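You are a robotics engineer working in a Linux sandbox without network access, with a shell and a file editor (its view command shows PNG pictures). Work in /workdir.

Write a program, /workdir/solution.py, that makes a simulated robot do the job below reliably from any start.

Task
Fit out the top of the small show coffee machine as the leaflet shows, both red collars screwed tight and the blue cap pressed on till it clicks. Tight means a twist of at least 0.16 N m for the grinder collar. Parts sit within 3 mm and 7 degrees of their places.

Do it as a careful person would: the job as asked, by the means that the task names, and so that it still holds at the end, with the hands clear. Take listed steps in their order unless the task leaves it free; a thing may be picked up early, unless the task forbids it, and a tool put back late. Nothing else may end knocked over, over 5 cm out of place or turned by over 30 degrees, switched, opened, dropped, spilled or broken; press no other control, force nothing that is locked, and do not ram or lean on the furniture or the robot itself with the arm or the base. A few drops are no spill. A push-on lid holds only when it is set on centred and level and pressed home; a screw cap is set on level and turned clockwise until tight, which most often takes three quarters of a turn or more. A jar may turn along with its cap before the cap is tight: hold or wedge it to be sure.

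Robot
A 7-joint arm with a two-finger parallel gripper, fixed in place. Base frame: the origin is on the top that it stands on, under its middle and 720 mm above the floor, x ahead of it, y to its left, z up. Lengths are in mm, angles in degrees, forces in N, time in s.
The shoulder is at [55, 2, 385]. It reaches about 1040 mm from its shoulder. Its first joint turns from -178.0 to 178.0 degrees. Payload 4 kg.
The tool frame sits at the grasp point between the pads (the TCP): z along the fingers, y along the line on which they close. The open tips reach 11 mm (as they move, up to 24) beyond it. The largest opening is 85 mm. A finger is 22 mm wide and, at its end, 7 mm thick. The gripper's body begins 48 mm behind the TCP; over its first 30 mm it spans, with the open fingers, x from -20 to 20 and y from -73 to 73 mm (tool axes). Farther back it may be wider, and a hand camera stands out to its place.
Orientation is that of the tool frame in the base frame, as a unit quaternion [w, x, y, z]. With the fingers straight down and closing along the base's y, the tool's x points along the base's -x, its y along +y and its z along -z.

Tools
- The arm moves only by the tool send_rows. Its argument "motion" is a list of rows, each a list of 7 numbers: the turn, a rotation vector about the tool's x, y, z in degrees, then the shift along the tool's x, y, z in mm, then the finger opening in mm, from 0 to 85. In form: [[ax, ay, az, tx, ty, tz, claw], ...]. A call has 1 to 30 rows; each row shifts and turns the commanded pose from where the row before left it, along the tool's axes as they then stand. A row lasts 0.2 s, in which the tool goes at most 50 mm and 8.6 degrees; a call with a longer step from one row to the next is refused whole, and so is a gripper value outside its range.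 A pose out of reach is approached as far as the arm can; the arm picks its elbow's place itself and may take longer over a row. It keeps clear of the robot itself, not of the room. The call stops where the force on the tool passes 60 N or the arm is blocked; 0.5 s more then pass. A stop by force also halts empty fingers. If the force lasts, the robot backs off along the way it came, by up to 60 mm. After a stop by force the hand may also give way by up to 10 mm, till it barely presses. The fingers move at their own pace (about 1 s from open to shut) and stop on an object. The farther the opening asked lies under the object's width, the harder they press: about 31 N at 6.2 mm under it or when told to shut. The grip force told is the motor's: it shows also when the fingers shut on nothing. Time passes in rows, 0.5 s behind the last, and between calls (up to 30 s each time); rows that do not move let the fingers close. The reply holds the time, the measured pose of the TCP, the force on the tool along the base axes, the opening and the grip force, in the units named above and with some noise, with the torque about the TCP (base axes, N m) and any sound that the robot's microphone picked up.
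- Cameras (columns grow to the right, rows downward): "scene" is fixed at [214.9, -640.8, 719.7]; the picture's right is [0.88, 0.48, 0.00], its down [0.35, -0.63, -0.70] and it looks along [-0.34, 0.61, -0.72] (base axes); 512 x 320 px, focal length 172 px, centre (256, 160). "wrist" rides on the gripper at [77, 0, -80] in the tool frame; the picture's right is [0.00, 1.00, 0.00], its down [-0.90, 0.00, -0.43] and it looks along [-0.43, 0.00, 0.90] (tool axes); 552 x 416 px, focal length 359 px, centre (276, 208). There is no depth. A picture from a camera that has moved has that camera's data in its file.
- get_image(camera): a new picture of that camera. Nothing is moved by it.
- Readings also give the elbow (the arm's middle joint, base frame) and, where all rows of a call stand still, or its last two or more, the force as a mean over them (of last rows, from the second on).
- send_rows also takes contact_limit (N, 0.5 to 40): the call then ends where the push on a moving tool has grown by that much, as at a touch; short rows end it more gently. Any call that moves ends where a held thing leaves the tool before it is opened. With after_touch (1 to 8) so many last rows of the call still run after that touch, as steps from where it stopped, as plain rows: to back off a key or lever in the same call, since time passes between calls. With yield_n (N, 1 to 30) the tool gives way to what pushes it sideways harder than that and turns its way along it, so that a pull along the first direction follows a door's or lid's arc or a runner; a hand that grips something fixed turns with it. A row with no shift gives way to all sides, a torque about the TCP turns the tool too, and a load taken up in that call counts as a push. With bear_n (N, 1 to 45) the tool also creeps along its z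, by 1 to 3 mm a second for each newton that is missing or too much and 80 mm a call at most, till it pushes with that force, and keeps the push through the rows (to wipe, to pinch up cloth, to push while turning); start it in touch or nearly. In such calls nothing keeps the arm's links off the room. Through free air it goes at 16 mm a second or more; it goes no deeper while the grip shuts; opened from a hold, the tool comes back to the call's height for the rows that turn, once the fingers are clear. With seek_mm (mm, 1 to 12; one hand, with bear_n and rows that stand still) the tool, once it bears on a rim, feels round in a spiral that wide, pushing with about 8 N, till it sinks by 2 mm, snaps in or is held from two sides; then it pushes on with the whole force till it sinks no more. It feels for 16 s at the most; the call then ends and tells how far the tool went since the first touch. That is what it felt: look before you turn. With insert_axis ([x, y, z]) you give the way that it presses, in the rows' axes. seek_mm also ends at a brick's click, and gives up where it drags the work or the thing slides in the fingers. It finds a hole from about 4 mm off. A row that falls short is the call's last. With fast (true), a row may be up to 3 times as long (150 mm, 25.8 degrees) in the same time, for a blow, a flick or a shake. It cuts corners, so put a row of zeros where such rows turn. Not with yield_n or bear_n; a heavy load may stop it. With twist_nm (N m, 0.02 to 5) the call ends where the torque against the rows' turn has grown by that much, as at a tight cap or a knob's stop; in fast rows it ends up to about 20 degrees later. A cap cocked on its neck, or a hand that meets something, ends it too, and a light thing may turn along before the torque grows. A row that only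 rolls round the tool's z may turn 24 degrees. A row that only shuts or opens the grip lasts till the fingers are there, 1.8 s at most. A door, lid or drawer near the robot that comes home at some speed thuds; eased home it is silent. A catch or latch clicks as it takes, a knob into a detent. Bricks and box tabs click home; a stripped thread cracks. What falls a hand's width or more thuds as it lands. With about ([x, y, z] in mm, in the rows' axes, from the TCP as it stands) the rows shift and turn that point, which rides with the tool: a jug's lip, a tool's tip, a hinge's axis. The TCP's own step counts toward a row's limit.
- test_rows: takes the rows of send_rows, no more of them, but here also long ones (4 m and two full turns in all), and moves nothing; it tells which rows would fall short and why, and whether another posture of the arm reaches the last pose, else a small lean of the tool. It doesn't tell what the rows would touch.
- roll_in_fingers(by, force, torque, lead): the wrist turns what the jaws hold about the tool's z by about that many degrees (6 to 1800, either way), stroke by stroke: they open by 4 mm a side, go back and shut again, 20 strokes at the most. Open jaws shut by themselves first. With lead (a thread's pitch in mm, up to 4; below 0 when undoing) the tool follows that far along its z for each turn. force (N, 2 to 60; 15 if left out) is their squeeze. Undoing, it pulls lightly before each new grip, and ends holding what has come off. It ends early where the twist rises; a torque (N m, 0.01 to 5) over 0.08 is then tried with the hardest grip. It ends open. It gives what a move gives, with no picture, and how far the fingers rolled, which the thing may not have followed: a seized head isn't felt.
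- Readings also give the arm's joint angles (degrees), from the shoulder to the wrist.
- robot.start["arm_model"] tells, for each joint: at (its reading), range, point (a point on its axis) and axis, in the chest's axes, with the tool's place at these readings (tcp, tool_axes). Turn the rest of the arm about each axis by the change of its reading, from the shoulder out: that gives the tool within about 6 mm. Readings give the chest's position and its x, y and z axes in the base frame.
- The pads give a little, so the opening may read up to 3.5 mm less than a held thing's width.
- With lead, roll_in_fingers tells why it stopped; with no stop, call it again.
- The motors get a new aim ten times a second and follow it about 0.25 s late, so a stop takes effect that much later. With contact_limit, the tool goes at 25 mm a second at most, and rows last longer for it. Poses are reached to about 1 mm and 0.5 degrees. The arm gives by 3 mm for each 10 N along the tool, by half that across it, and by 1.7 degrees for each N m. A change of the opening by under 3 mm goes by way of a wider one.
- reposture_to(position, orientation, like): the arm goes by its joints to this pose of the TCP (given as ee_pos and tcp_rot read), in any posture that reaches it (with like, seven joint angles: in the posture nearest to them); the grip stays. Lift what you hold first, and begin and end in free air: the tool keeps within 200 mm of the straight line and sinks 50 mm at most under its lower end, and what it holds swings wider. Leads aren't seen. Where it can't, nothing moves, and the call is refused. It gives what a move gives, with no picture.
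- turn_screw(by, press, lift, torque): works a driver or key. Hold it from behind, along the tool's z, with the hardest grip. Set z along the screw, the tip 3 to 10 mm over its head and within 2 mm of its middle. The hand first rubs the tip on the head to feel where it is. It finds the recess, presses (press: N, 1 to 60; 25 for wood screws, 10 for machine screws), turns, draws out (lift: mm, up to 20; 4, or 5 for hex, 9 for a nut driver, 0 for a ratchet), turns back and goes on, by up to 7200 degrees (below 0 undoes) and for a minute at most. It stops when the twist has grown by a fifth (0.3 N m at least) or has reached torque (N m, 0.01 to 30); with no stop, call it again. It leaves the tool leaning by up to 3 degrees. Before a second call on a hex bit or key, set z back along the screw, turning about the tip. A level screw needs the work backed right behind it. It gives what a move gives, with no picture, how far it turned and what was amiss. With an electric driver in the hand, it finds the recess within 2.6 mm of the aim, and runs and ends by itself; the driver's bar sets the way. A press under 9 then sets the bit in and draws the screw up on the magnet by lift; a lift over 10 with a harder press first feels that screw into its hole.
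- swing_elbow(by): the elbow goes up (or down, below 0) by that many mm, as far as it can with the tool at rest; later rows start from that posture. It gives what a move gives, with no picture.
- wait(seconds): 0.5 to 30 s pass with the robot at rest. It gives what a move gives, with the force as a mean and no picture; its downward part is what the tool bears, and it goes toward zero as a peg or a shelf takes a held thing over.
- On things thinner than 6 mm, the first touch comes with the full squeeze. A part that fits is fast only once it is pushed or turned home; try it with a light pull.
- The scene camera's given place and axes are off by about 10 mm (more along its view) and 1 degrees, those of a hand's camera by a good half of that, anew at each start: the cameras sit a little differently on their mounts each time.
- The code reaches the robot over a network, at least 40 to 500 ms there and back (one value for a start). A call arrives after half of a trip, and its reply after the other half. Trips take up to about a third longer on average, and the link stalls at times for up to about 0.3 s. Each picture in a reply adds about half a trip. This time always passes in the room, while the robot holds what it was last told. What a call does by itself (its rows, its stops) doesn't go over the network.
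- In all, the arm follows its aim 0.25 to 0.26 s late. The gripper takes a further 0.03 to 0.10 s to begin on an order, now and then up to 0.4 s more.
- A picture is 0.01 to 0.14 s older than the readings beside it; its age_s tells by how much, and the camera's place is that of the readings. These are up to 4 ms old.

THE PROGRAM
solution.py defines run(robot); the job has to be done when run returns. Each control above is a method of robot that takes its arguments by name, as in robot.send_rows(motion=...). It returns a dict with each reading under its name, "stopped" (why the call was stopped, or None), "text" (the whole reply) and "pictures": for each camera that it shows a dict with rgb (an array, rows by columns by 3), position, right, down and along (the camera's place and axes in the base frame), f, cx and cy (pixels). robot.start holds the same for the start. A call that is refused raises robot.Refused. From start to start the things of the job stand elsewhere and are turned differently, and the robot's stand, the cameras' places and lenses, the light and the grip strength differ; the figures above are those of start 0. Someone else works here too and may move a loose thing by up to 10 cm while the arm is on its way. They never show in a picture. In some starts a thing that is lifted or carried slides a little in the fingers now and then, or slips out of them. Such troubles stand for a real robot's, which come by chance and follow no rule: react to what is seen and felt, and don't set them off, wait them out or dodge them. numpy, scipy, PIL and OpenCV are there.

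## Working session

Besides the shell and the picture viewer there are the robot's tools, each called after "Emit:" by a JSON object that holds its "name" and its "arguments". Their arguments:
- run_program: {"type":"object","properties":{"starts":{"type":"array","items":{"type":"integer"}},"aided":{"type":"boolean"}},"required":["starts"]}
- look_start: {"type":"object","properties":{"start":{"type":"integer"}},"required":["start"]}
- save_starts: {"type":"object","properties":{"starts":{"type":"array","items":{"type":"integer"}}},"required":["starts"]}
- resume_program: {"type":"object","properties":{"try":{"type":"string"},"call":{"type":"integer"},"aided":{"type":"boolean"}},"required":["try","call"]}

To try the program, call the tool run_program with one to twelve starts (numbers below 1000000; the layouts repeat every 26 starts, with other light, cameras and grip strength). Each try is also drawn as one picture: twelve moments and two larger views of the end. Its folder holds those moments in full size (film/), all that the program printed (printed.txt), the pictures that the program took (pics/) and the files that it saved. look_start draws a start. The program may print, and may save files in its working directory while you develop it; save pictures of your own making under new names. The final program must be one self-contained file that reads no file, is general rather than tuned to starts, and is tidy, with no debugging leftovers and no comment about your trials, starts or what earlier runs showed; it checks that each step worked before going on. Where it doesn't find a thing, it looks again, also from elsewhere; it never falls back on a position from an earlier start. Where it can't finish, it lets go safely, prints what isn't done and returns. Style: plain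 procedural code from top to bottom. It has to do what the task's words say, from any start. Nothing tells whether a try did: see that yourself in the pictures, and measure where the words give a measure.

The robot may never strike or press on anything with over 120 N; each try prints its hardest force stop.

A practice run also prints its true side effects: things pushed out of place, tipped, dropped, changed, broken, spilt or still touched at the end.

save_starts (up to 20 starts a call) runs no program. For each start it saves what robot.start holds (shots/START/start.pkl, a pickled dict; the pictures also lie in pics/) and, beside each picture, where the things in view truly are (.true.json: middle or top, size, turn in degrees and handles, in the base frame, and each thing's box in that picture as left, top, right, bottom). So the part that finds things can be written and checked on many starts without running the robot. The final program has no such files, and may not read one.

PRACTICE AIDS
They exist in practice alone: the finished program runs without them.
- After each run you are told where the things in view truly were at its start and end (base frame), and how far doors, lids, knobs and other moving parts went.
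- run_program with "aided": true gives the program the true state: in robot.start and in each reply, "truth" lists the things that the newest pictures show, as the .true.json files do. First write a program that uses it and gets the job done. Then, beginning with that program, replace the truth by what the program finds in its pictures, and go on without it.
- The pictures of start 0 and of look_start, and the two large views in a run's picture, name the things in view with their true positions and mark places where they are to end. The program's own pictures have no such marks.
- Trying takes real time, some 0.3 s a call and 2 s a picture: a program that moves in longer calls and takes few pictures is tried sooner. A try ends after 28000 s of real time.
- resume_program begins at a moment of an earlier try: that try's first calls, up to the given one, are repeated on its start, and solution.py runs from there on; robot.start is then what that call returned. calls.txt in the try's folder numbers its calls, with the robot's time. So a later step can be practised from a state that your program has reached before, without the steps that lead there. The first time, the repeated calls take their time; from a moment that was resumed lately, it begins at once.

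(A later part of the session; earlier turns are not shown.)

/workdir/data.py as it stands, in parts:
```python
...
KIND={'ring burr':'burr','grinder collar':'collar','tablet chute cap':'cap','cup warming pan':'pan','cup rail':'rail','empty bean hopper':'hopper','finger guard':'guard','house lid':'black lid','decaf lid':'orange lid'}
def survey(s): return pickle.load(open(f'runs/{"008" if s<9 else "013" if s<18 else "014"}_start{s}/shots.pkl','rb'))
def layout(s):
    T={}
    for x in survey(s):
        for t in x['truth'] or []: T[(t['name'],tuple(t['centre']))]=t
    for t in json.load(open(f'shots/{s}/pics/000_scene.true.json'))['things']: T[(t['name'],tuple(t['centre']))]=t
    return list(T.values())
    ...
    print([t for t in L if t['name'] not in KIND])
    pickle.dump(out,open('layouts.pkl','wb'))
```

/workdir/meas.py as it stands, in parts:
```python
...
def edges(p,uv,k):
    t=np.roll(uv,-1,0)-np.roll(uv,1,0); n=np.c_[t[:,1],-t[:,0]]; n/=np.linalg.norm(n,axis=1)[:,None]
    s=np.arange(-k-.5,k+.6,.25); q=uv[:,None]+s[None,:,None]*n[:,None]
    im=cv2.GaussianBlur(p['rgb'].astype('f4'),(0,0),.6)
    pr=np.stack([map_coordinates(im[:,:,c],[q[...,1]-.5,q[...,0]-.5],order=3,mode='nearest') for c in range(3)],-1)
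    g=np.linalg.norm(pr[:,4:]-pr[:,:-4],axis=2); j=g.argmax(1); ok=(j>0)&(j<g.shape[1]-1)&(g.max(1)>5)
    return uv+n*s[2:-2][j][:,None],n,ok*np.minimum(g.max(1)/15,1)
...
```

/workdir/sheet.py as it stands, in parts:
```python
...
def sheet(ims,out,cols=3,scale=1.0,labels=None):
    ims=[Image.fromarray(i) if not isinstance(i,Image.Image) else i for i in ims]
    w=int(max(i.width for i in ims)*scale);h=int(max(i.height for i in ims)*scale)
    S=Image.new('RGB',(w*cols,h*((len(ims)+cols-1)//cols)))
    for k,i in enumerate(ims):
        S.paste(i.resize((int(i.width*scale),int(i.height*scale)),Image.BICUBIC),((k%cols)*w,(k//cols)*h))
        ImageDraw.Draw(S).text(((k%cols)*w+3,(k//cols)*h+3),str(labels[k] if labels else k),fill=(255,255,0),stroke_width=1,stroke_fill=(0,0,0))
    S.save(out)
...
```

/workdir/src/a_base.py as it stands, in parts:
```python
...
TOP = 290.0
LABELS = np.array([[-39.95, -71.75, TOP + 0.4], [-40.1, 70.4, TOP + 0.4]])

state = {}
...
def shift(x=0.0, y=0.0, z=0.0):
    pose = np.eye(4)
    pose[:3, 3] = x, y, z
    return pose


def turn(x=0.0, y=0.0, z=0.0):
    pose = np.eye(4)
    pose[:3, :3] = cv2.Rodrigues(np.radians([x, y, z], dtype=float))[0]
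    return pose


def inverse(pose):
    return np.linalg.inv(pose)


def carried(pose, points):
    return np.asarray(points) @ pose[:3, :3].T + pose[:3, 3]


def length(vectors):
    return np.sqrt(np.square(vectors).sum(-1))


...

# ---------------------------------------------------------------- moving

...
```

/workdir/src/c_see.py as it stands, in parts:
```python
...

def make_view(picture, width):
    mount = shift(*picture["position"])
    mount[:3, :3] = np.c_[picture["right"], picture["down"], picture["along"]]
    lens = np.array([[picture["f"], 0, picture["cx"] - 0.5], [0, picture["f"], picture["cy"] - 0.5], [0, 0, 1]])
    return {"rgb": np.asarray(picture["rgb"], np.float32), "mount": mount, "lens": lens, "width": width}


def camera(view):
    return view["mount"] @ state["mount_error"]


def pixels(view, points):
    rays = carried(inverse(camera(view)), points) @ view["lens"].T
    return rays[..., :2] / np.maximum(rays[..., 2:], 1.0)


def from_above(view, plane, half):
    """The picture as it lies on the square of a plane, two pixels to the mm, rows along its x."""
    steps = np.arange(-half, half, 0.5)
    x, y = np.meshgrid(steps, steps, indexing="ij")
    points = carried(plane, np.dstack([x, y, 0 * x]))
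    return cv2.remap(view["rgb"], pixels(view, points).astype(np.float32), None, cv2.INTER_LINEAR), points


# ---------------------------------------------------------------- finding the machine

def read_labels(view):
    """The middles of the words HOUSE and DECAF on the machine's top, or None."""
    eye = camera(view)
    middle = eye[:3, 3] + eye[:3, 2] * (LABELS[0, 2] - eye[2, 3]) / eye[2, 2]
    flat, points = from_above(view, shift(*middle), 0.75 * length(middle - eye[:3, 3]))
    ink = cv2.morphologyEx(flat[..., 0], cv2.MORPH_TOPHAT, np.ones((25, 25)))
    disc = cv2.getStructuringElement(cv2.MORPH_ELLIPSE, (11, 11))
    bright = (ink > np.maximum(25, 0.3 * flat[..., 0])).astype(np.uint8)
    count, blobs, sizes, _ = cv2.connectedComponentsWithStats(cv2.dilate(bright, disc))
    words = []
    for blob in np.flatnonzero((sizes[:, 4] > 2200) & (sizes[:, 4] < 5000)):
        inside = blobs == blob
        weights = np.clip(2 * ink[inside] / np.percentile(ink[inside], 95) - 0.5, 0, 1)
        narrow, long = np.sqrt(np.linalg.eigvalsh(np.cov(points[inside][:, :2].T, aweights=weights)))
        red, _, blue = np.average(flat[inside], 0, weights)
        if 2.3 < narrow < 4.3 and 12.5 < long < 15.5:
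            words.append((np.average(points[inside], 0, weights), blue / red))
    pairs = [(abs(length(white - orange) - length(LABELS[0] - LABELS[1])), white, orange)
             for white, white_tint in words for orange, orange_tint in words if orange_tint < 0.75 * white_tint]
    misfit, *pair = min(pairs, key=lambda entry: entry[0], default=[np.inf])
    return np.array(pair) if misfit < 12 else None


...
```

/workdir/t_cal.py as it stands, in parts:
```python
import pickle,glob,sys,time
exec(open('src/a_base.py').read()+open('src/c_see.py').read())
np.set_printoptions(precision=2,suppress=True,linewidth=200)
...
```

View /workdir/pics/a.png

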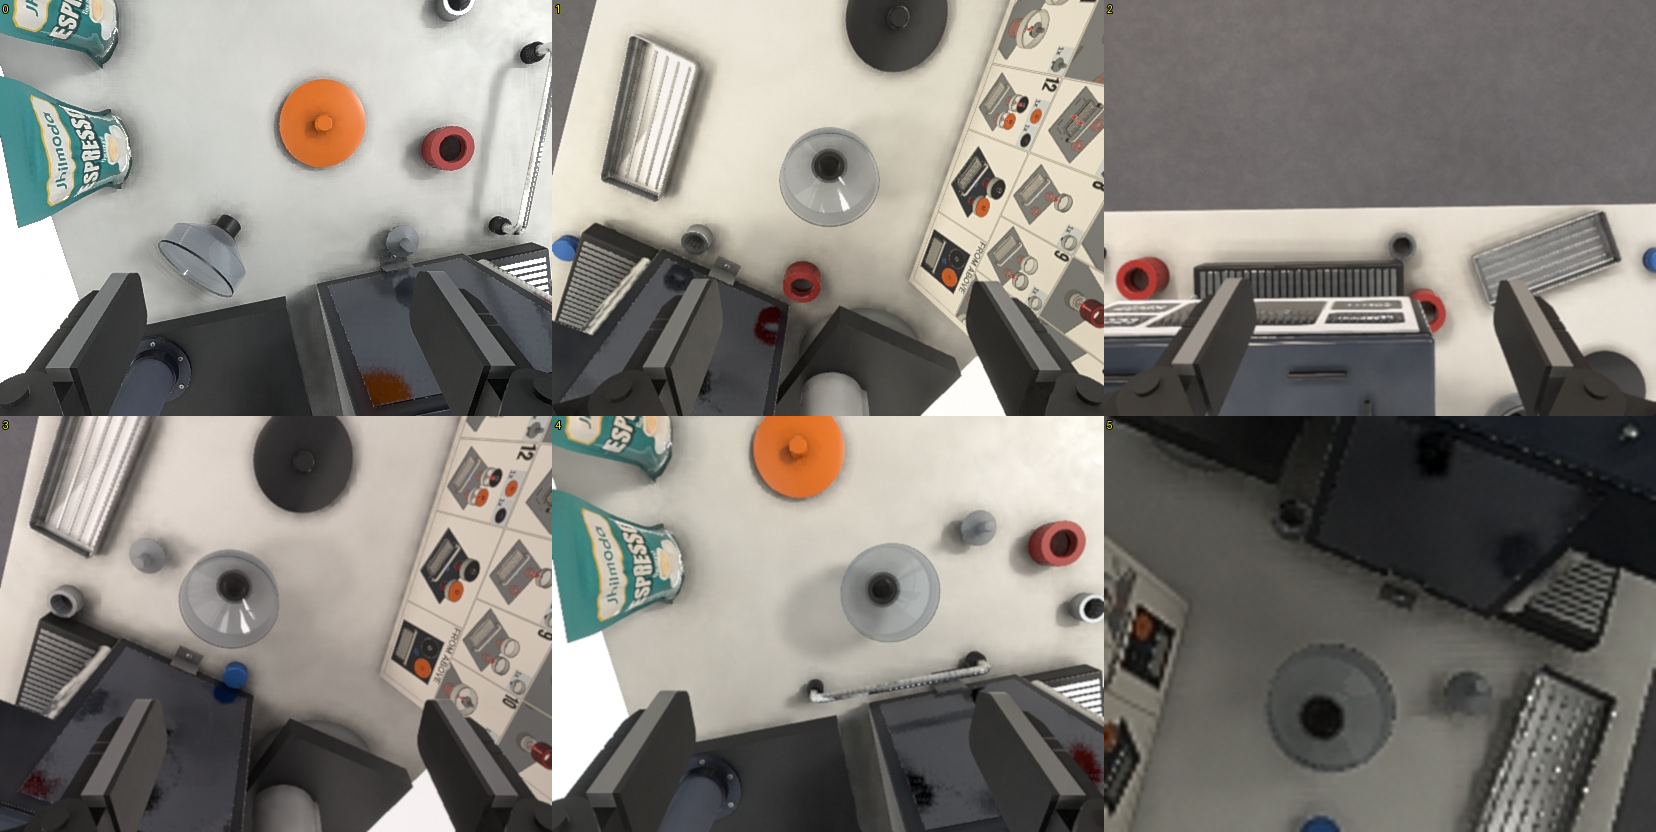

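```bash
cd /workdir && python3 - <<'E'
s=open('src/a_base.py').read()
a=s.index('# ---------------------------------------------------------------- moving')
open('dev/old_base.py','w').write(s)
s=s[:a].rstrip()+'\n'
s=s.replace('LABELS = np.array([[-39.95, -71.75, TOP + 0.4], [-40.1, 70.4, TOP + 0.4]])','LABELS = np.array([[-39.9, -71.45, TOP + 0.4], [-40.05, 70.7, TOP + 0.4]])')
open('src/a_base.py','w').write(s)
E
cat > src/b_shapes.py <<'E'


# ---------------------------------------------------------------- shapes

def tube(low, high, outer, inner=-np.inf, frame=np.eye(4), half=(0.0, 0.0)):
    """An upright solid between two heights and two distances from a rectangle, which is mostly a point."""
    return {"low": low, "high": high, "outer": outer, "inner": inner, "frame": frame, "half": np.array(half)}


def box(x, y, z):
    return tube(*z, 0.0, frame=shift(np.mean(x), np.mean(y)), half=(np.ptp(x) / 2, np.ptp(y) / 2))


def placed(solids, pose):
    return [dict(solid, frame=pose @ solid["frame"]) for solid in solids]


def distance(solids, points):
    """How far each point is from the nearest solid; below zero inside it."""
    nearest = np.full(points.shape[:-1], np.inf)
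    for solid in solids:
        x, y, z = np.moveaxis(carried(inverse(solid["frame"]), points), -1, 0)
        radius = corner_distance(np.abs(x) - solid["half"][0], np.abs(y) - solid["half"][1])
        nearest = np.minimum(nearest, corner_distance(np.maximum(radius - solid["outer"], solid["inner"] - radius),
                                                      np.maximum(solid["low"] - z, z - solid["high"])))
    return nearest


def corner_distance(a, b):
    return np.where(np.minimum(a, b) > 0, np.sqrt(a * a + b * b), np.maximum(a, b))


def ring(solid, radius, height, step):
    """Evenly spaced points round a solid, and the direction of the ring at each."""
    angles = np.radians(np.arange(0.5, 361))
    spokes = np.c_[np.cos(angles), np.sin(angles)]
    corners = np.sign(spokes) * solid["half"] + radius * spokes
    run = np.r_[0, np.cumsum(length(np.diff(corners, axis=0)))]
    stops = np.linspace(0, run[-1], max(8, int(run[-1] / step)), endpoint=False)
    here, ahead = (carried(solid["frame"], np.c_[np.interp(at, run, corners[:, 0]), np.interp(at, run, corners[:, 1]),
                                                 0 * at + height]) for at in (stops, stops + 0.01))
    return here, (ahead - here) / 0.01


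def flanks(solid, eye, step):
    """Points on the two lines where a round solid's side turns away from the eye, and their direction."""
    x, y, _ = carried(inverse(solid["frame"]), eye)
    heights = np.arange(solid["low"] + step / 2, solid["high"] - step / 2, step)
    if solid["half"].any() or np.hypot(x, y) < 2 * solid["outer"]:
        heights = []
    spread = np.arccos(solid["outer"] / max(np.hypot(x, y), solid["outer"], 1))
    points = [(solid["outer"] * np.cos(angle), solid["outer"] * np.sin(angle), height)
              for angle in np.arctan2(y, x) + np.array([-spread, spread]) for height in heights]
    return carried(solid["frame"], np.reshape(points, (-1, 3))), np.tile(solid["frame"][:3, 2], (len(points), 1))


def outline(solids, eye, step, clear=False):
    """The edges that an eye sees of some solids, as points and directions; of clear ones, all edges."""
    pieces = [ring(solid, radius, height, step) for solid in solids for radius in (solid["outer"], solid["inner"])
              for height in {solid["low"], solid["high"]} if radius >= 0]
    points, directions = map(np.vstack, zip(*pieces, *(flanks(solid, eye, step) for solid in solids)))
    sight = (eye - points) / length(eye - points)[:, None]
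    seen = clear | (distance(solids, points + np.arange(1.0, 60.0, 1.2)[:, None, None] * sight).min(0) > -0.15)
    return points[seen], directions[seen]


LID = [tube(7, 10, 58.4), tube(12, 30, 11)]
SHAPES = {
    "burr": [tube(0, 24, 19.7, 14.7)],
    "collar": [tube(0, 32, 29), ],
    "cap": [tube(0, 17.5, 18.9)],
    "pan": [tube(0, 20, 5, 2.5, half=(95, 35))],
    "rail": [tube(-110, 110, 6, frame=shift(z=52) @ turn(y=90))]
    + [tube(*size, frame=shift(x=end)) for end in (-118, 118) for size in ((0, 14, 13), (14, 44, 6))],
    "hopper": [tube(0, 20, 16), tube(25, 25, 22), tube(52, 86, 58)],
    "guard": [tube(22, 24, 23), tube(26, 56, 7)],
    "black lid": LID,
    "orange lid": LID,
}
SHAPES["collar"] = [tube(0, 32, 29, 16.7)]
E
cat > ov.py <<'E'
import pickle,glob,sys,time
exec(''.join(open(f).read() for f in sorted(glob.glob('/workdir/src/*.py'))))
from data import *; from sheet import sheet
np.set_printoptions(precision=2,suppress=True,linewidth=200)
def true_pose(t): return shift(t['centre'][0],t['centre'][1],t['foot_top_z'][0])@turn(z=t['yaw'])
def overlay(v,pts,c,half,size=400,gamma=1):
    u=pixels(v,np.array(c,float)); h=half*v['lens'][0,0]/carried(inverse(camera(v)),c)[2]; sc=size/2/h
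    im=cv2.warpAffine((255*(v['rgb']/255.)**gamma).astype('uint8'),np.array([[1/sc,0,u[0]-h],[0,1/sc,u[1]-h]]),(size,size),flags=cv2.INTER_CUBIC|cv2.WARP_INVERSE_MAP)
    for q in (pixels(v,pts)-u+h)*sc:
        if np.abs(q).max()<5000: cv2.circle(im,(int(round(q[0])),int(round(q[1]))),1,(0,255,0),-1)
    return im
E
cat > t_ov.py <<'E'
from ov import *
x=np.load('x52.npy'); print(x); state['mount_error']=shift(*x[:3])@turn(*x[3:6])
sh=pickle.load(open('runs/006_start52/shots.pkl','rb')); ims=[]
for i in (0,2,3,4,5,6,7,8,9,10,11,12,13,23,24,26):
    v=make_view(sh[i]['pic'],85); L=[t for t in layout(0) if sh[i]['tag'] in t['name']]
    t=min(L,key=lambda t:length(np.array(t['centre'])-camera(v)[:3,3])); k=KIND[t['name']]; P=true_pose(t)
    p,d=outline(SHAPES[k],carried(inverse(P),camera(v)[:3,3]),4,k=='hopper')
    ims.append(overlay(v,carried(P,p),t['centre'],max(t['size'])*.62,440,.7))
sheet(ims,'pics/a.png',4,1)
E
python3 t_ov.py
```

```text
[-1.48 -2.78 -2.63 -0.57  0.19  0.09]
```

View /workdir/pics/a.png

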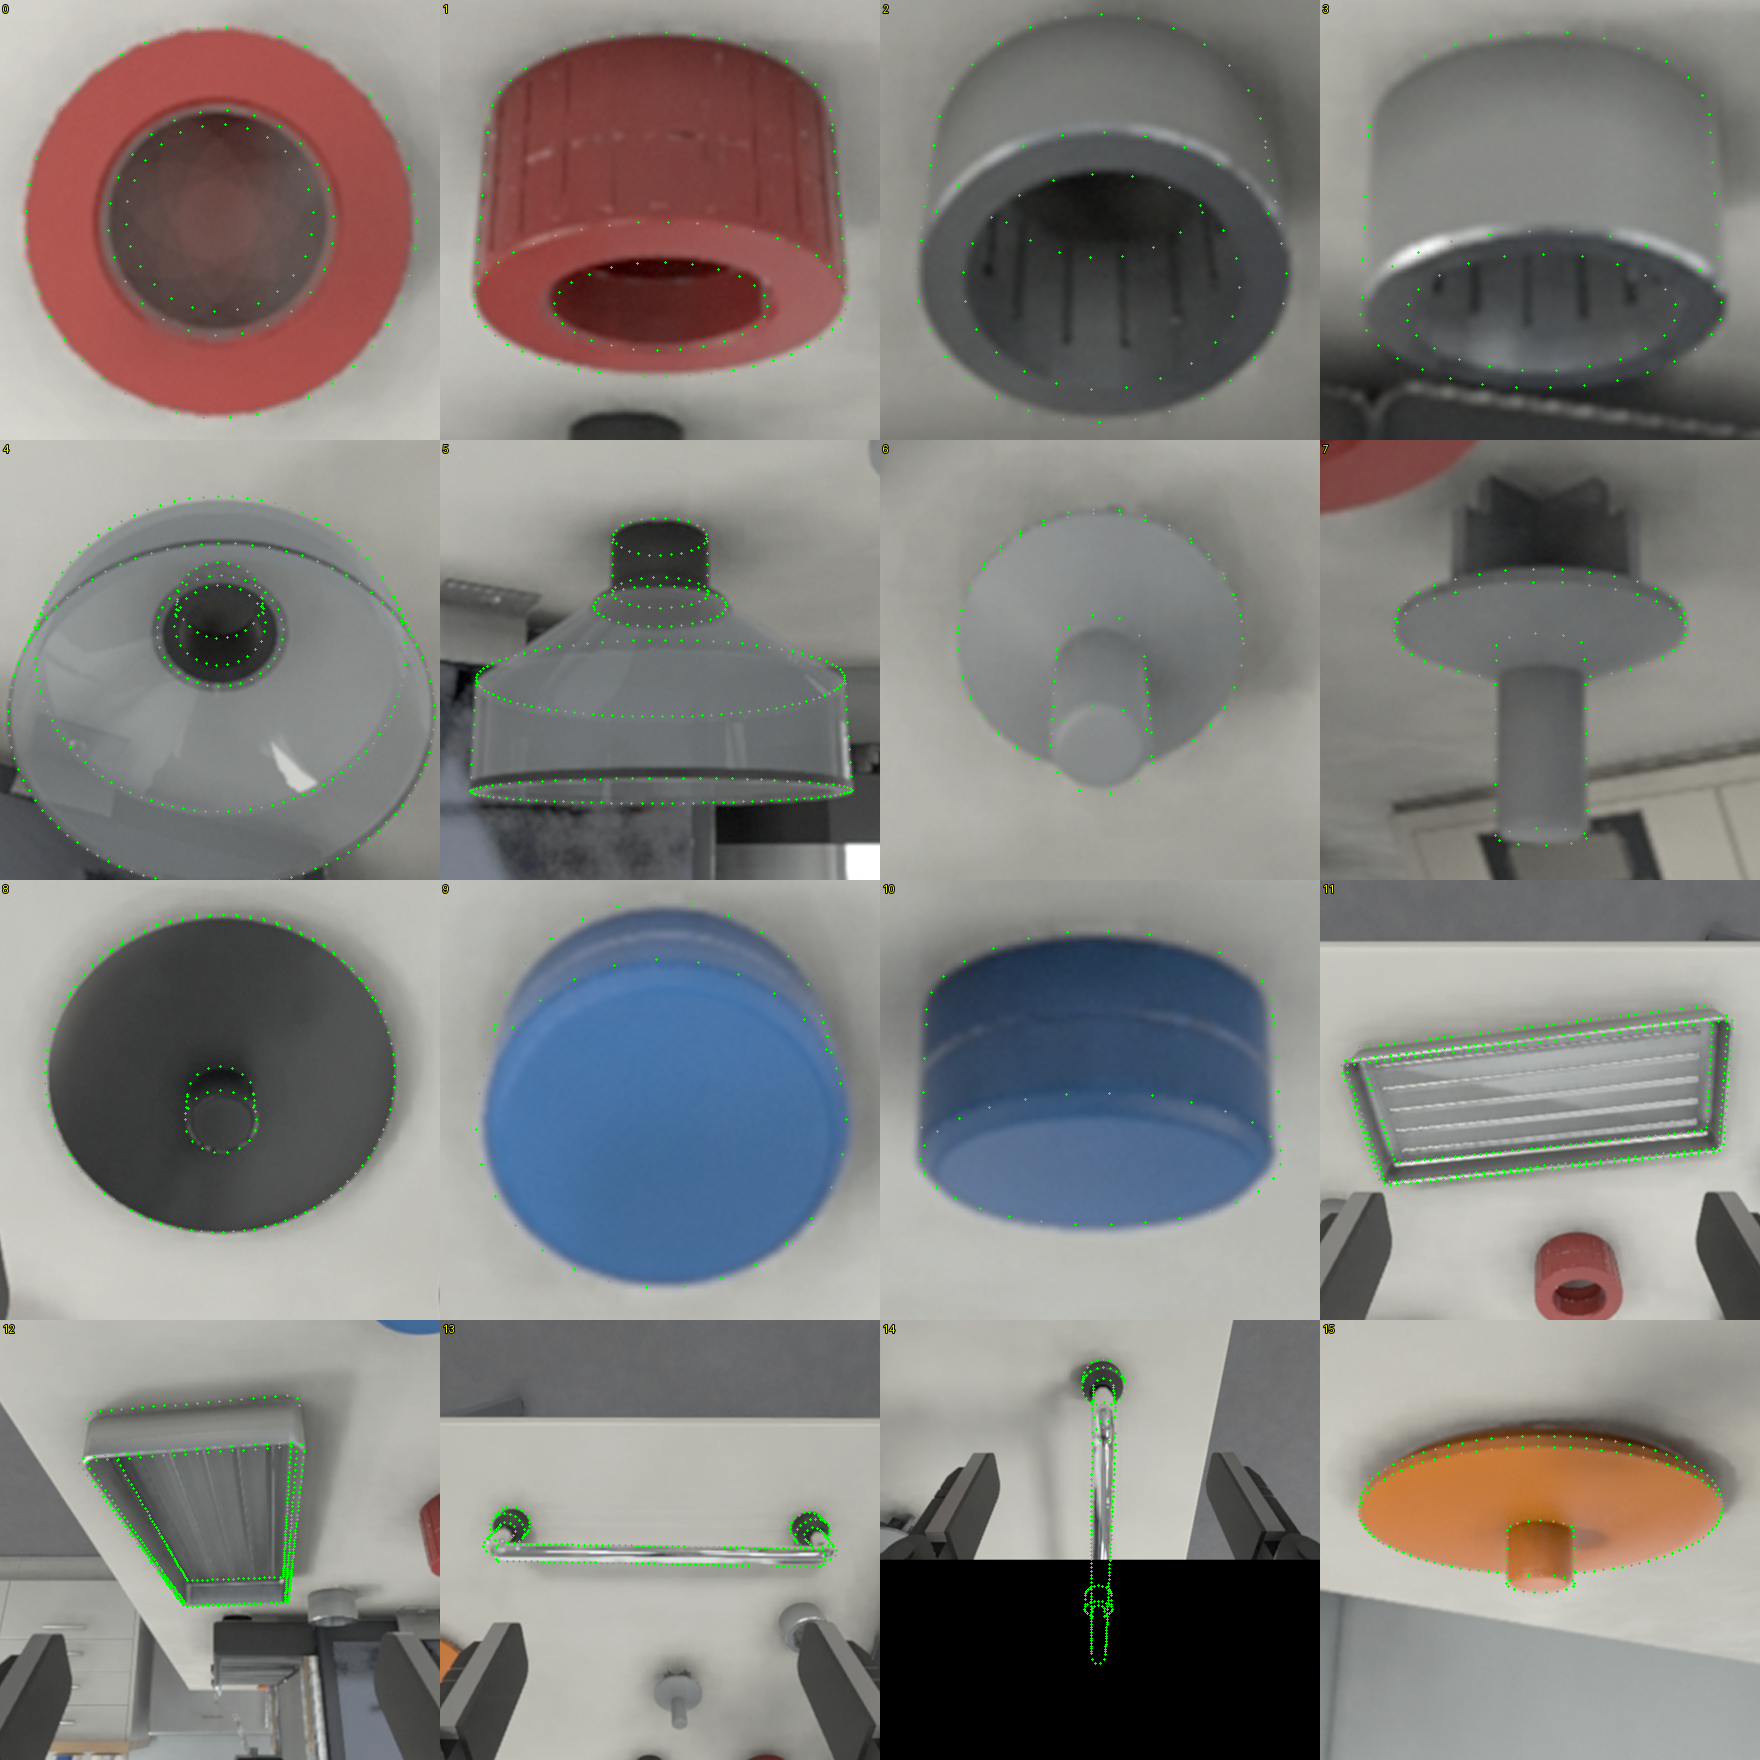

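```bash
cd /workdir && python3 - <<'E'
s=open('src/b_shapes.py').read()
s=s[:s.index('LID = [')]+'''def tip_reach(width):
    """How far the fingertips reach beyond the TCP at an opening."""
    return np.sqrt(57.15 ** 2 - (width / 2 - 5.4) ** 2) - 32.85


def finger_solids(width):
    gap, tip = width / 2, tip_reach(width)
    links = [(11, gap, gap + 8, tip - 12, tip), (11, gap, gap + 13, tip - 38, tip - 12),
             (15, gap, gap + 25, tip - 52, tip - 38), (20, 0, 64 + width * 9 / 85, -95, tip - 52)]
    return [box((-half, half), (side * near, side * far), (back, front))
            for half, near, far, back, front in links for side in (-1, 1)]


LID = [tube(7, 10, 58.2), tube(12, 29.5, 11)]
SHAPES = {
    "burr": [tube(0, 24, 19.6, 14.8)],
    "collar": [tube(0, 32, 28.9, 16.9)],
    "cap": [tube(0, 17.5, 18.8)],
    "pan": [tube(4, 20, 5, 2.5, half=(95, 35))],
    "rail": [tube(-110, 110, 6, frame=shift(z=52) @ turn(y=90))]
    + [tube(*size, frame=shift(x=end)) for end in (-118, 118) for size in ((0, 14, 13), (14, 44, 6))],
    "hopper": [tube(0, 20, 16), tube(25, 25, 22), tube(53, 86, 57.5)],
    "guard": [tube(4, 22, 14), tube(22, 24, 22.9), tube(29, 55.5, 7)],
    "black lid": LID,
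    "orange lid": LID,
}
MACHINE = [box((-160, 57), (-145, 145), (0, TOP)), box((57, 150), (-145, 145), (186, TOP)),
           box((57, 158), (-145, 145), (0, 41)), box((57, 125), (-135, 135), (41, 186)),
           box((-63, -21), (-170, 170), (0, 8)), box((-63, -21), (-149, 149), (0, 26))]
STAND = [box((-130, 120), (-128, 172), (69, 100)), tube(0, 69, 105), tube(100, 330, 48, frame=shift(x=60))]
'''
open('src/b_shapes.py','w').write(s)
s=open('src/c_see.py').read()
a=s.index('def from_above'); b=s.index('# ---------------------------------------------------------------- finding the machine')
s=s[:a]+'''def from_above(view, image, cells):
    """An image of the view as it falls on a level grid of points."""
    rows, columns = cells.shape[:2]
    grid = np.c_[cells[0, 1] - cells[0, 0], cells[1, 0] - cells[0, 0], cells[0, 0]]
    warp = view["lens"] @ inverse(camera(view))[:3] @ np.vstack([grid, [0, 0, 1]])
    return cv2.warpPerspective(image, warp, (columns, rows), flags=cv2.INTER_LINEAR | cv2.WARP_INVERSE_MAP)


def level_grid(middle, half, step):
    x, y = np.meshgrid(np.arange(-half[0], half[0], step), np.arange(-half[1], half[1], step), indexing="ij")
    return np.dstack([x, y, 0 * x]) + middle


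def paint_hull(mask, view, points, value):
    points = points[carried(inverse(camera(view)), points)[:, 2] > 5]
    if len(points) > 2:
        cv2.fillConvexPoly(mask, cv2.convexHull(pixels(view, points).round().astype(np.int32)), value)


def open_pixels(view, height):
    """Marks where neither the fingers nor the machine nor the robot's stand hide things at a height."""
    height = 8 * round(height / 8)
    if height not in view["masks"]:
        mask = np.zeros(view["rgb"].shape[:2], np.uint8)
        mask[1:-1, 1:-1] = 1
        fixed = [dict(solid, low=max(solid["low"], height))
                 for solid in placed(MACHINE, state["machine"]) + STAND if solid["high"] > height + 4]
        for solid in fixed + placed(finger_solids(view["width"]), view["tool"]):
            paint_hull(mask, view, skin(solid, 25), 0)
        view["masks"][height] = cv2.erode(mask, np.ones((5, 5)))
    return view["masks"][height]


def sample(image, places):
    return cv2.remap(image, np.float32(places).reshape(len(places), -1, 2), None, cv2.INTER_LINEAR)


def edge_field(rgb):
    """For each pixel, twice the angle of the edge there as a complex number that is large at sharp edges."""
    smooth = cv2.GaussianBlur(np.sqrt(rgb), (0, 0), 0.7)
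    x, y = cv2.Sobel(smooth, -1, 1, 0), cv2.Sobel(smooth, -1, 0, 1)
    xx, yy, xy = (cv2.GaussianBlur(cv2.transform(product, np.ones((1, 3))), (0, 0), 0.7)
                  for product in (x * x, y * y, x * y))
    scale = 0.7 * (xx + yy) + 0.3 * cv2.blur(xx + yy, (7, 7)) + 2.0
    return (xx - yy + 2j * xy) / scale


def trace_edges(view, solids, pose, reach, clear=False):
    """Pairs points of a model's outline with the best edges of the picture within reach (mm) of them."""
    eye = carried(inverse(pose), camera(view)[:3, 3])
    zoom = view["lens"][0, 0] / length(eye)
    points, directions = outline(solids, eye, max(2.0, 3.0 / zoom), clear)
    at = pixels(view, carried(pose, points))
    along = pixels(view, carried(pose, points + directions)) - at
    along /= length(along)[:, None] + 1e-9
    across = along[:, ::-1] * [1, -1]
    steps = int(4 * max(reach * zoom, 1.5))
    offsets = np.arange(-steps - 4, steps + 5) / 4
    places = at[:, None] + offsets[:, None] * across[:, None]
    profile = np.mean([sample(view["rgb"], places + slide * along[:, None]) for slide in (-1.5, 0, 1.5)], 0)
    slope = length(profile[:, 6:] - profile[:, :-6])
    peaks = slope[:, 1:-1] * (slope[:, 1:-1] >= np.maximum(slope[:, 2:], slope[:, :-2]))
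    merit = peaks / (peaks + 15) * np.exp(-0.7 * (4 * offsets[4:-4] / steps) ** 2)
    found = at + offsets[4:-4][merit.argmax(1), None] * across
    column, row = np.clip(found.round().astype(int), 0, np.array(view["rgb"].shape[1::-1]) - 1).T
    agreement = (view["edges"][row, column] * (across @ [1, -1j]) ** 2).real * (merit.max(1) > 0.1)
    seen = open_pixels(view, carried(pose, points)[:, 2].mean())[row, column] > 0
    return points[seen], found[seen], across[seen], agreement[seen], seen.mean()


def edge_misfit(views, traces, pose):
    return np.concatenate([((pixels(view, carried(pose, points)) - found) * across).sum(1) * np.clip(agreement, 0, 0.8)
                           for view, (points, found, across, agreement, _) in zip(views, traces)])


def nudged(pose, frame, change):
    """Pose after a shift and a turn that are given in the axes and about the origin of frame."""
    return frame @ shift(*change[:3]) @ turn(*change[3:]) @ inverse(frame) @ pose


def fit_pose(kind, pose, views, freedom, frame=None, reaches=(5.0, 3.0, 1.5)):
    """Lays a part's outline onto the edges in some views; freedom is its likely error in each of six ways."""
    frame = shift(*pose[:3, 3]) if frame is None else frame
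    change = np.zeros(6)
    for reach in reaches:
        moved = nudged(pose, frame, change * freedom)
        traces = [trace_edges(view, SHAPES[kind], moved, reach, kind == "hopper") for view in views]
        change = least_squares(lambda x: np.r_[edge_misfit(views, traces, nudged(pose, frame, x * freedom)), x],
                               change, loss="cauchy", f_scale=0.7, max_nfev=8).x
    return nudged(pose, frame, change * freedom)


def judge(kind, pose, views):
    """How well the views bear out a part at a pose, and how many whole views of it they add up to."""
    marks, shares, colours = [], [], []
    for view in views:
        points, _, _, agreement, share = trace_edges(view, SHAPES[kind], pose, 1.2, kind == "hopper")
        if share > 0.2:
            inside = np.zeros(view["rgb"].shape[:2], np.uint8)
            paint_hull(inside, view, carried(pose, points), 1)
            colours.append(np.median(view["rgb"][inside > 0], 0))
            marks.append(agreement.mean())
            shares.append(share ** 2)
    if not marks:
        return 0.0, 0.0, np.ones(3)
    return np.average(marks, 0, shares), sum(shares), np.average(colours, 0, shares) / state["white"]


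# ---------------------------------------------------------------- finding the parts

def middle_of(kind, pose):
    return carried(pose, [0, 0, HEIGHTS[kind] / 2])


def views_of(place, views):
    def shows(view):
        column, row = pixels(view, place)
        return -20 < column < view["rgb"].shape[1] + 20 and -20 < row < view["rgb"].shape[0] + 20
    return [view for view in views if shows(view)]


def edge_layer(views, cells):
    """The edges on which the views agree at the height of a level grid."""
    total, count = 0, 0.3
    for view in views:
        seen = from_above(view, open_pixels(view, cells[0, 0, 2]), cells)
        zoom = view["lens"][0, 0] / abs(camera(view)[2, 3] - cells[0, 0, 2])
        flat = from_above(view, cv2.GaussianBlur(view["rgb"], (0, 0), 0.7 * zoom), cells)
        seen = cv2.erode(seen, np.ones((3, 3))).astype(np.float32)
        total, count = total + seen * edge_field(flat), count + seen
    return total / count


def proposals(kind, rests, views, cells, layers, count):
    """The likeliest poses of a part over a grid, for some ways it may rest; layers keeps the edge maps."""
    rows, columns = cells.shape[:2]
    best, choice = np.zeros((rows, columns), np.float32), np.zeros((rows, columns), int)
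    for index, rest in enumerate(rests):
        eye = carried(inverse(rest), [0, 0, 500])
        points, directions = outline(SHAPES[kind], eye, max(4, RADII[kind] / 7), kind == "hopper")
        score, total = 0, 0
        for (x, y, z), (dx, dy, _) in zip(carried(rest, points), directions @ rest[:3, :3].T):
            level, row, column = 4 * round(z / 4), 70 + round(x / 2), 70 + round(y / 2)
            if level not in layers:
                layer = np.pad(edge_layer(views, cells + [0, 0, level]), 70)
                layers[level] = np.stack([layer.real, layer.imag])
            window = layers[level][:, row:row + rows, column:column + columns]
            score = score + cv2.addWeighted(window[0], dx * dx - dy * dy, window[1], -2 * dx * dy, 0)
            total += float(dx * dx + dy * dy)
        choice[score / total > best] = index
        best = np.maximum(best, score / total)
    peaks = np.argwhere((best == cv2.dilate(best, np.ones((15, 15)))) & (best > 0.1))
    peaks = sorted(map(tuple, peaks), key=lambda peak: -best[peak])[:count]
    return [(shift(*cells[peak]) @ rests[choice[peak]], best[peak]) for peak in peaks]


'''+s[b:]
s=s.replace('''    flat, points = from_above(view, shift(*middle), 0.75 * length(middle - eye[:3, 3]))
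''','''    points = level_grid(middle, [0.75 * length(middle - eye[:3, 3])] * 2, 0.5)
    flat = from_above(view, view["rgb"], points)
''').replace('def make_view(picture, width):','def make_view(picture, tool, width):').replace('''    return {"rgb": np.asarray(picture["rgb"], np.float32), "mount": mount, "lens": lens, "width": width}''','''    rgb = np.asarray(picture["rgb"], np.float32)
    return {"rgb": rgb, "edges": edge_field(rgb), "mount": mount, "lens": lens, "tool": tool, "width": width,
            "masks": {}}''')
open('src/c_see.py','w').write(s)
s=open('src/b_shapes.py').read()
s=s.replace('def flanks(','''def skin(solid, step):
    """Points all over the sides of a solid."""
    heights = np.linspace(solid["low"], solid["high"], int((solid["high"] - solid["low"]) / step) + 2)
    corners = carried(solid["frame"], [[x, y, 0] for x in (-1, 1) for y in (-1, 1)] * np.r_[solid["half"], 0])
    round_it = np.vstack([ring(solid, solid["outer"], 0, step)[0], corners])
    return (round_it + heights[:, None, None] * solid["frame"][:3, 2]).reshape(-1, 3)


def flanks(''')
s+='''HEIGHTS = {"burr": 24, "collar": 32, "cap": 19, "pan": 20, "rail": 58, "hopper": 86, "guard": 56,
           "black lid": 30, "orange lid": 30}
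RADII = {"burr": 20, "collar": 29, "cap": 19, "pan": 105, "rail": 131, "hopper": 58, "guard": 23,
         "black lid": 58, "orange lid": 58}
'''
open('src/b_shapes.py','w').write(s)
E
cat > t_find.py <<'E'
from ov import *
cv2.setNumThreads(1)
cal=pickle.load(open('cal.pkl','rb'))
def one(s):
    state['mount_error'],state['machine']=cal[s]; t0=time.time()
    V=[make_view(x['pic'],x['tool'],x['width']) for x in survey(s) if x['tag']=='survey']
    if s<9: V=V[:-1]
    cells=level_grid([270,70,0],[330,790],2.); layers={}; out=[]
    px=np.vstack([from_above(v,v['rgb'],cells)[80:280:3,::3][from_above(v,open_pixels(v,0),cells)[80:280:3,::3]>0] for v in V]); state['white']=np.median(px,0)
    for k in SHAPES:
        rests=[turn(z=a) for a in (np.arange(0,180,3.) if k in('pan','rail') else [0])]
        for P,sc in proposals(k,rests,V,cells,layers,8 if RADII[k]<30 else 4):
            W=views_of(middle_of(k,P),V)
            if not W: continue
            P=fit_pose(k,P,W,np.array([5,5,0,0,0,3*(len(rests)>1)]),reaches=(4,2)); q,n,c=judge(k,P,W)
            d,t=min(((length(P[:2,3]-t['centre'][:2]),t) for t in layout(s) if t['name'] in KIND),key=lambda e:e[0])
            out.append(dict(s=s,k=k,P=P,sc=sc,q=q,n=n,c=c,d=d,near=KIND[t['name']],ok=d<4 and KIND[t['name']]==k,e=P[:2,3]-t['centre'][:2]))
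    print(s,sum(o['ok'] for o in out),state['white'],round(time.time()-t0,1),end='; ',flush=True); return out
from multiprocessing import Pool
R=sum(Pool(2).map(one,eval(sys.argv[1])),[]); pickle.dump(R,open('cand.pkl','wb'))
E
cat > t_rep.py <<'E'
from ov import *
R=pickle.load(open('cand.pkl','rb')); print()
for k in SHAPES:
    G=[r for r in R if r['k']==k and r['ok']]; B=sorted([r for r in R if r['k']==k and not r['ok']],key=lambda r:-r['q'])
    C=np.array([[r['c'][0]/r['c'][1],r['c'][2]/r['c'][1],r['c'][1]] for r in G]); E=np.array([r['e'] for r in G])
    print(k,len(G),'q',np.percentile([r['q'] for r in G],[0,10,50]),'sc',np.percentile([r['sc'] for r in G],[0,50]),'col',C.min(0),C.max(0),'err',E.mean(0),E.std(0))
    B=[b for b in B if (C.min(0)[:2]*.85<b['c'][[0,2]]/b['c'][1]).all() and (C.max(0)[:2]*1.15>b['c'][[0,2]]/b['c'][1]).all() and C.min(0)[2]*.8<b['c'][1]<C.max(0)[2]*1.2]
    print('   bad',[(b['s'],round(float(b['q']),2),round(float(b['n']),1),b['near'] if b['d']<20 else tuple(map(int,b['P'][:2,3]))) for b in B[:7]])
E
export OMP_NUM_THREADS=1 OPENBLAS_NUM_THREADS=1; time python3 t_find.py "range(26)" && python3 t_rep.py
```

```text
4 12 [192.38 186.62 179.16] 4.2; 0 12 [195.36 185.31 178.91] 4.3; 1 13 [172.55 161.   148.13] 3.9; 5 13 [182.22 175.86 170.04] 4.1; 2 13 [235.34 223.47 213.61] 3.9; 6 13 [211.68 204.01 191.  ] 4.2; 3 12 [254.33 253.68 234.37] 3.9; 7 12 [194.5  193.05 188.28] 4.2; 8 13 [204.31 192.86 180.09] 4.0; 12 13 [206.44 198.51 180.86] 5.8; 9 13 [207.97 204.19 195.2 ] 5.7; 13 11 [201.67 201.44 195.78] 5.8; 10 13 [193.25 183.59 170.89] 5.6; 14 13 [204.11 199.13 193.78] 5.9; 11 13 [205.85 200.22 183.41] 5.8; 15 13 [220.86 212.53 194.26] 5.6; 16 13 [202.15 190.19 180.31] 5.8; 20 13 [202.   196.52 185.44] 5.8; 17 13 [204.36 198.2  196.  ]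 5.8; 21 13 [120.33 115.87 107.  ] 5.7; 18 13 [196.76 192.99 179.78] 5.8; 22 12 [204.02 190.79 181.16] 5.8; 19 13 [186.3 171.5 165. ] 6.0; 23 13 [191.41 187.92 176.97] 6.2; 24 12 [172.88 165.28 161.12] 5.6; 25 13 [192.62 195.   193.97] 5.7; 
burr 51 q [0.71 0.74 0.83] sc [0.53 0.67] col [0.96 1.   0.36] [1.03 1.07 0.63] err [0.12 0.06] [0.6  0.59]
   bad [(17, 0.75, 2.2, 'hopper'), (10, 0.62, 2.4, 'hopper'), (3, 0.43, 1.0, 'guard'), (13, 0.39, 1.2, (62, 310)), (21, 0.36, 3.0, 'guard'), (17, 0.36, 3.0, 'guard'), (10, 0.35, 3.0, 'guard')]
collar 52 q [0.91 0.95 0.99] sc [0.61 0.77] col [2.02 0.96 0.24] [2.58 1.   0.36] err [ 0.16 -0.07] [0.58 0.61]
   bad []
cap 26 q [0.89 1.03 1.07] sc [0.64 0.91] col [0.53 1.61 0.33] [0.61 1.74 0.64] err [0.16 0.11] [0.6  0.55]
   bad []
pan 26 q [0.71 0.77 0.84] sc [0.7  0.81] col [0.97 1.02 0.61] [1.02 1.05 0.93] err [-0.3   0.06] [0.96 0.72]
   bad [(6, 0.65, 1.1, 'pan'), (13, 0.64, 3.2, 'pan'), (0, 0.62, 1.4, 'pan'), (1, 0.6, 1.4, (465, -333)), (4, 0.59, 1.0, (472, -205)), (12, 0.58, 3.1, (439, -223)), (13, 0.56, 2.9, (519, -216))]
rail 26 q [0.44 0.5  0.63] sc [0.37 0.44] col [0.96 1.   0.74] [1.   1.04 1.12] err [0.39 0.22] [0.83 0.9 ]
   bad [(23, 0.55, 1.2, (49, -621)), (9, 0.46, 2.6, (512, 190)), (22, 0.44, 1.5, (537, 470)), (8, 0.44, 1.6, (507, -208)), (7, 0.43, 1.3, (499, 44)), (25, 0.43, 1.2, (67, -620)), (7, 0.42, 1.2, (499, 22))]
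hopper 51 q [0.65 0.72 0.77] sc [0.54 0.66] col [0.95 1.03 0.48] [1.01 1.06 0.83] err [0.51 0.46] [0.78 0.89]
   bad [(13, 0.37, 2.8, 'burr'), (15, 0.33, 2.5, 'burr'), (2, 0.28, 1.5, 'collar'), (23, 0.26, 2.5, 'collar'), (8, 0.26, 1.7, 'collar'), (21, 0.26, 3.4, 'black lid'), (5, 0.26, 2.0, 'collar')]
guard 46 q [0.6  0.67 0.73] sc [0.47 0.63] col [0.96 1.03 0.62] [1.01 1.07 0.79] err [0.24 0.09] [0.64 0.62]
   bad [(3, 0.59, 1.0, 'burr'), (0, 0.57, 1.0, 'burr'), (1, 0.57, 2.0, 'burr'), (21, 0.55, 1.1, 'burr'), (7, 0.55, 1.1, 'burr'), (13, 0.51, 3.1, 'burr'), (22, 0.5, 3.1, 'burr')]
black lid 26 q [1.   1.01 1.04] sc [0.85 0.94] col [0.97 1.03 0.25] [1.04 1.08 0.32] err [0.04 0.08] [0.53 0.56]
   bad []
orange lid 26 q [1.   1.01 1.03] sc [0.86 0.95] col [1.75 0.41 0.47] [1.94 0.49 0.63] err [ 0.07 -0.08] [0.51 0.44]
   bad []
real	1m12.290s
user	2m9.525s
sys	0m5.114s
```

```bash
cd /workdir && cat > t_rib.py <<'E'
from ov import *
cal=pickle.load(open('cal.pkl','rb')); lay=pickle.load(open('layouts.pkl','rb'))
Z=(290,293,296,301,304); acc={z:[0,0,0] for z in Z}
for s in range(9,26):
    state['mount_error'],state['machine']=cal[s]
    for x in survey(s)[:7]:
        v=make_view(x['pic'],x['tool'],85)
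        for z in Z:
            c=level_grid([327,lay[s][0],z],[170,160],.4); m=from_above(v,open_pixels(v,z),c)
            f=np.log(from_above(v,v['rgb'][...,2],c)+5); acc[z][0]+=f*m; acc[z][1]+=m.astype('f4')
ims=[]
for z in Z:
    a=acc[z][0]/np.maximum(acc[z][1],1); acc[z]=a; ims.append(np.repeat(np.clip((a-3.3)*140,0,255).astype('uint8')[...,None],3,2))
sheet([ims[0],ims[2]],'pics/a.png',2,1)
X=np.arange(-170,170,.4);Y=np.arange(-160,160,.4)
from scipy.signal import find_peaks
def pk(p,ax):
    g=np.gradient(p); i=find_peaks(np.abs(g),height=.012)[0]; return [(round(float(ax[j]),1),round(float(g[j]),3)) for j in i]
for z in Z[:3]:
    a=acc[z]
    print(z,'x',[p for p in pk(a[:,(abs(Y)>58)&(abs(Y)<82)].mean(1),X) if p[0]>20 or p[0]<-150]); print('  y',pk(a[(X>70)&(X<98)].mean(0),Y)); print('  ends',pk(a[(X>41)&(X<44)].mean(0),Y),[p for p in pk(a[:,(abs(Y)>100)&(abs(Y)<103)].mean(1),X) if 30<p[0]<140])
E
python3 t_rib.py
```

```text
290 x [(-160.8, 0.09), (-158.8, -0.041), (33.6, -0.073), (38.4, 0.071), (41.2, 0.059), (46.0, 0.02), (47.2, 0.017), (120.8, -0.082), (125.2, 0.017), (127.2, 0.067), (129.6, 0.081), (132.4, 0.033), (144.0, 0.05), (147.2, 0.102), (164.8, -0.035), (167.2, -0.032), (168.8, -0.051)]
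  y [(-148.4, -0.07), (-145.6, -0.019), (-109.2, -0.017), (-105.6, -0.12), (-102.0, 0.062), (-97.2, 0.031), (99.2, -0.039), (100.4, -0.041), (102.0, -0.052), (105.2, 0.113), (108.4, 0.014), (110.0, 0.014), (146.0, 0.015), (148.4, 0.071)]
  ends [(-148.8, -0.131), (-147.2, -0.056), (-130.8, 0.02), (-125.6, -0.032), (-120.4, 0.025), (-115.6, -0.019), (-93.2, -0.015), (-89.6, -0.025), (-53.6, -0.042), (-50.4, 0.037), (-48.8, 0.023), (49.2, -0.03), (51.2, -0.042), (53.2, 0.025), (88.4, -0.013), (90.0, 0.041), (94.0, 0.015), (116.0, 0.023), (120.8, -0.024), (124.4, 0.026), (126.0, 0.02), (130.8, -0.022), (148.8, 0.146)] [(56.0, -0.024), (57.2, -0.024), (59.2, -0.073), (62.4, 0.019), (103.6, 0.014), (108.0, 0.054), (112.0, 0.013)]
293 x [(-160.0, 0.049), (-158.0, 0.022), (-155.2, -0.014), (33.2, -0.075), (34.8, -0.058), (37.6, 0.084), (38.8, 0.079), (40.8, 0.07), (42.0, -0.027), (45.2, 0.019), (46.8, 0.019), (120.0, -0.095), (125.2, 0.093), (126.8, 0.095), (130.0, 0.025), (132.0, 0.017), (141.6, -0.014), (143.6, 0.075), (145.2, -0.025), (146.8, 0.103), (164.0, -0.037), (166.4, -0.032), (168.0, -0.055)]
  y [(-148.4, -0.045), (-143.6, -0.032), (-108.8, -0.018), (-106.8, -0.018), (-102.4, -0.123), (-99.6, 0.104), (-96.4, 0.033), (97.2, -0.038), (100.0, -0.101), (102.8, 0.143), (105.2, 0.014), (106.4, 0.021), (108.8, 0.017), (145.2, 0.043), (148.0, 0.036)]
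  ends [(-148.4, -0.096), (-143.6, -0.045), (-123.6, -0.016), (-90.0, -0.02), (-51.6, -0.022), (-49.6, 0.032), (50.0, -0.037), (52.0, 0.023), (90.0, 0.022), (143.6, 0.05), (145.6, 0.038), (148.4, 0.109)] [(53.2, -0.026), (55.2, -0.023), (57.6, -0.105), (61.2, 0.018), (107.2, 0.095)]
296 x [(-159.2, 0.042), (-158.0, -0.03), (-156.8, 0.034), (-155.2, -0.023), (-153.6, 0.028), (32.8, -0.069), (37.6, 0.107), (40.4, 0.065), (41.6, -0.049), (44.4, 0.015), (46.4, 0.022), (118.4, -0.085), (124.4, 0.126), (131.6, 0.018), (140.0, 0.018), (143.2, 0.063), (144.4, -0.023), (146.0, 0.109), (163.2, -0.037), (165.6, -0.033), (167.2, -0.055)]
  y [(-148.0, -0.032), (-145.2, -0.021), (-140.4, -0.033), (-108.8, -0.016), (-106.8, -0.016), (-105.2, -0.017), (-104.0, 0.02), (-100.8, -0.104), (-96.8, 0.098), (97.6, -0.081), (101.2, 0.122), (104.0, -0.026), (105.2, 0.025), (106.8, 0.015), (109.2, 0.017), (142.0, 0.034), (145.2, 0.046), (146.4, -0.018), (148.0, 0.029)]
  ends [(-148.0, -0.08), (-146.4, -0.036), (-140.4, -0.048), (-49.2, 0.013), (49.2, -0.013), (140.8, 0.048), (144.8, 0.055), (148.0, 0.103)] [(53.2, -0.02), (56.0, -0.055), (58.4, 0.03), (106.4, 0.046)]
```

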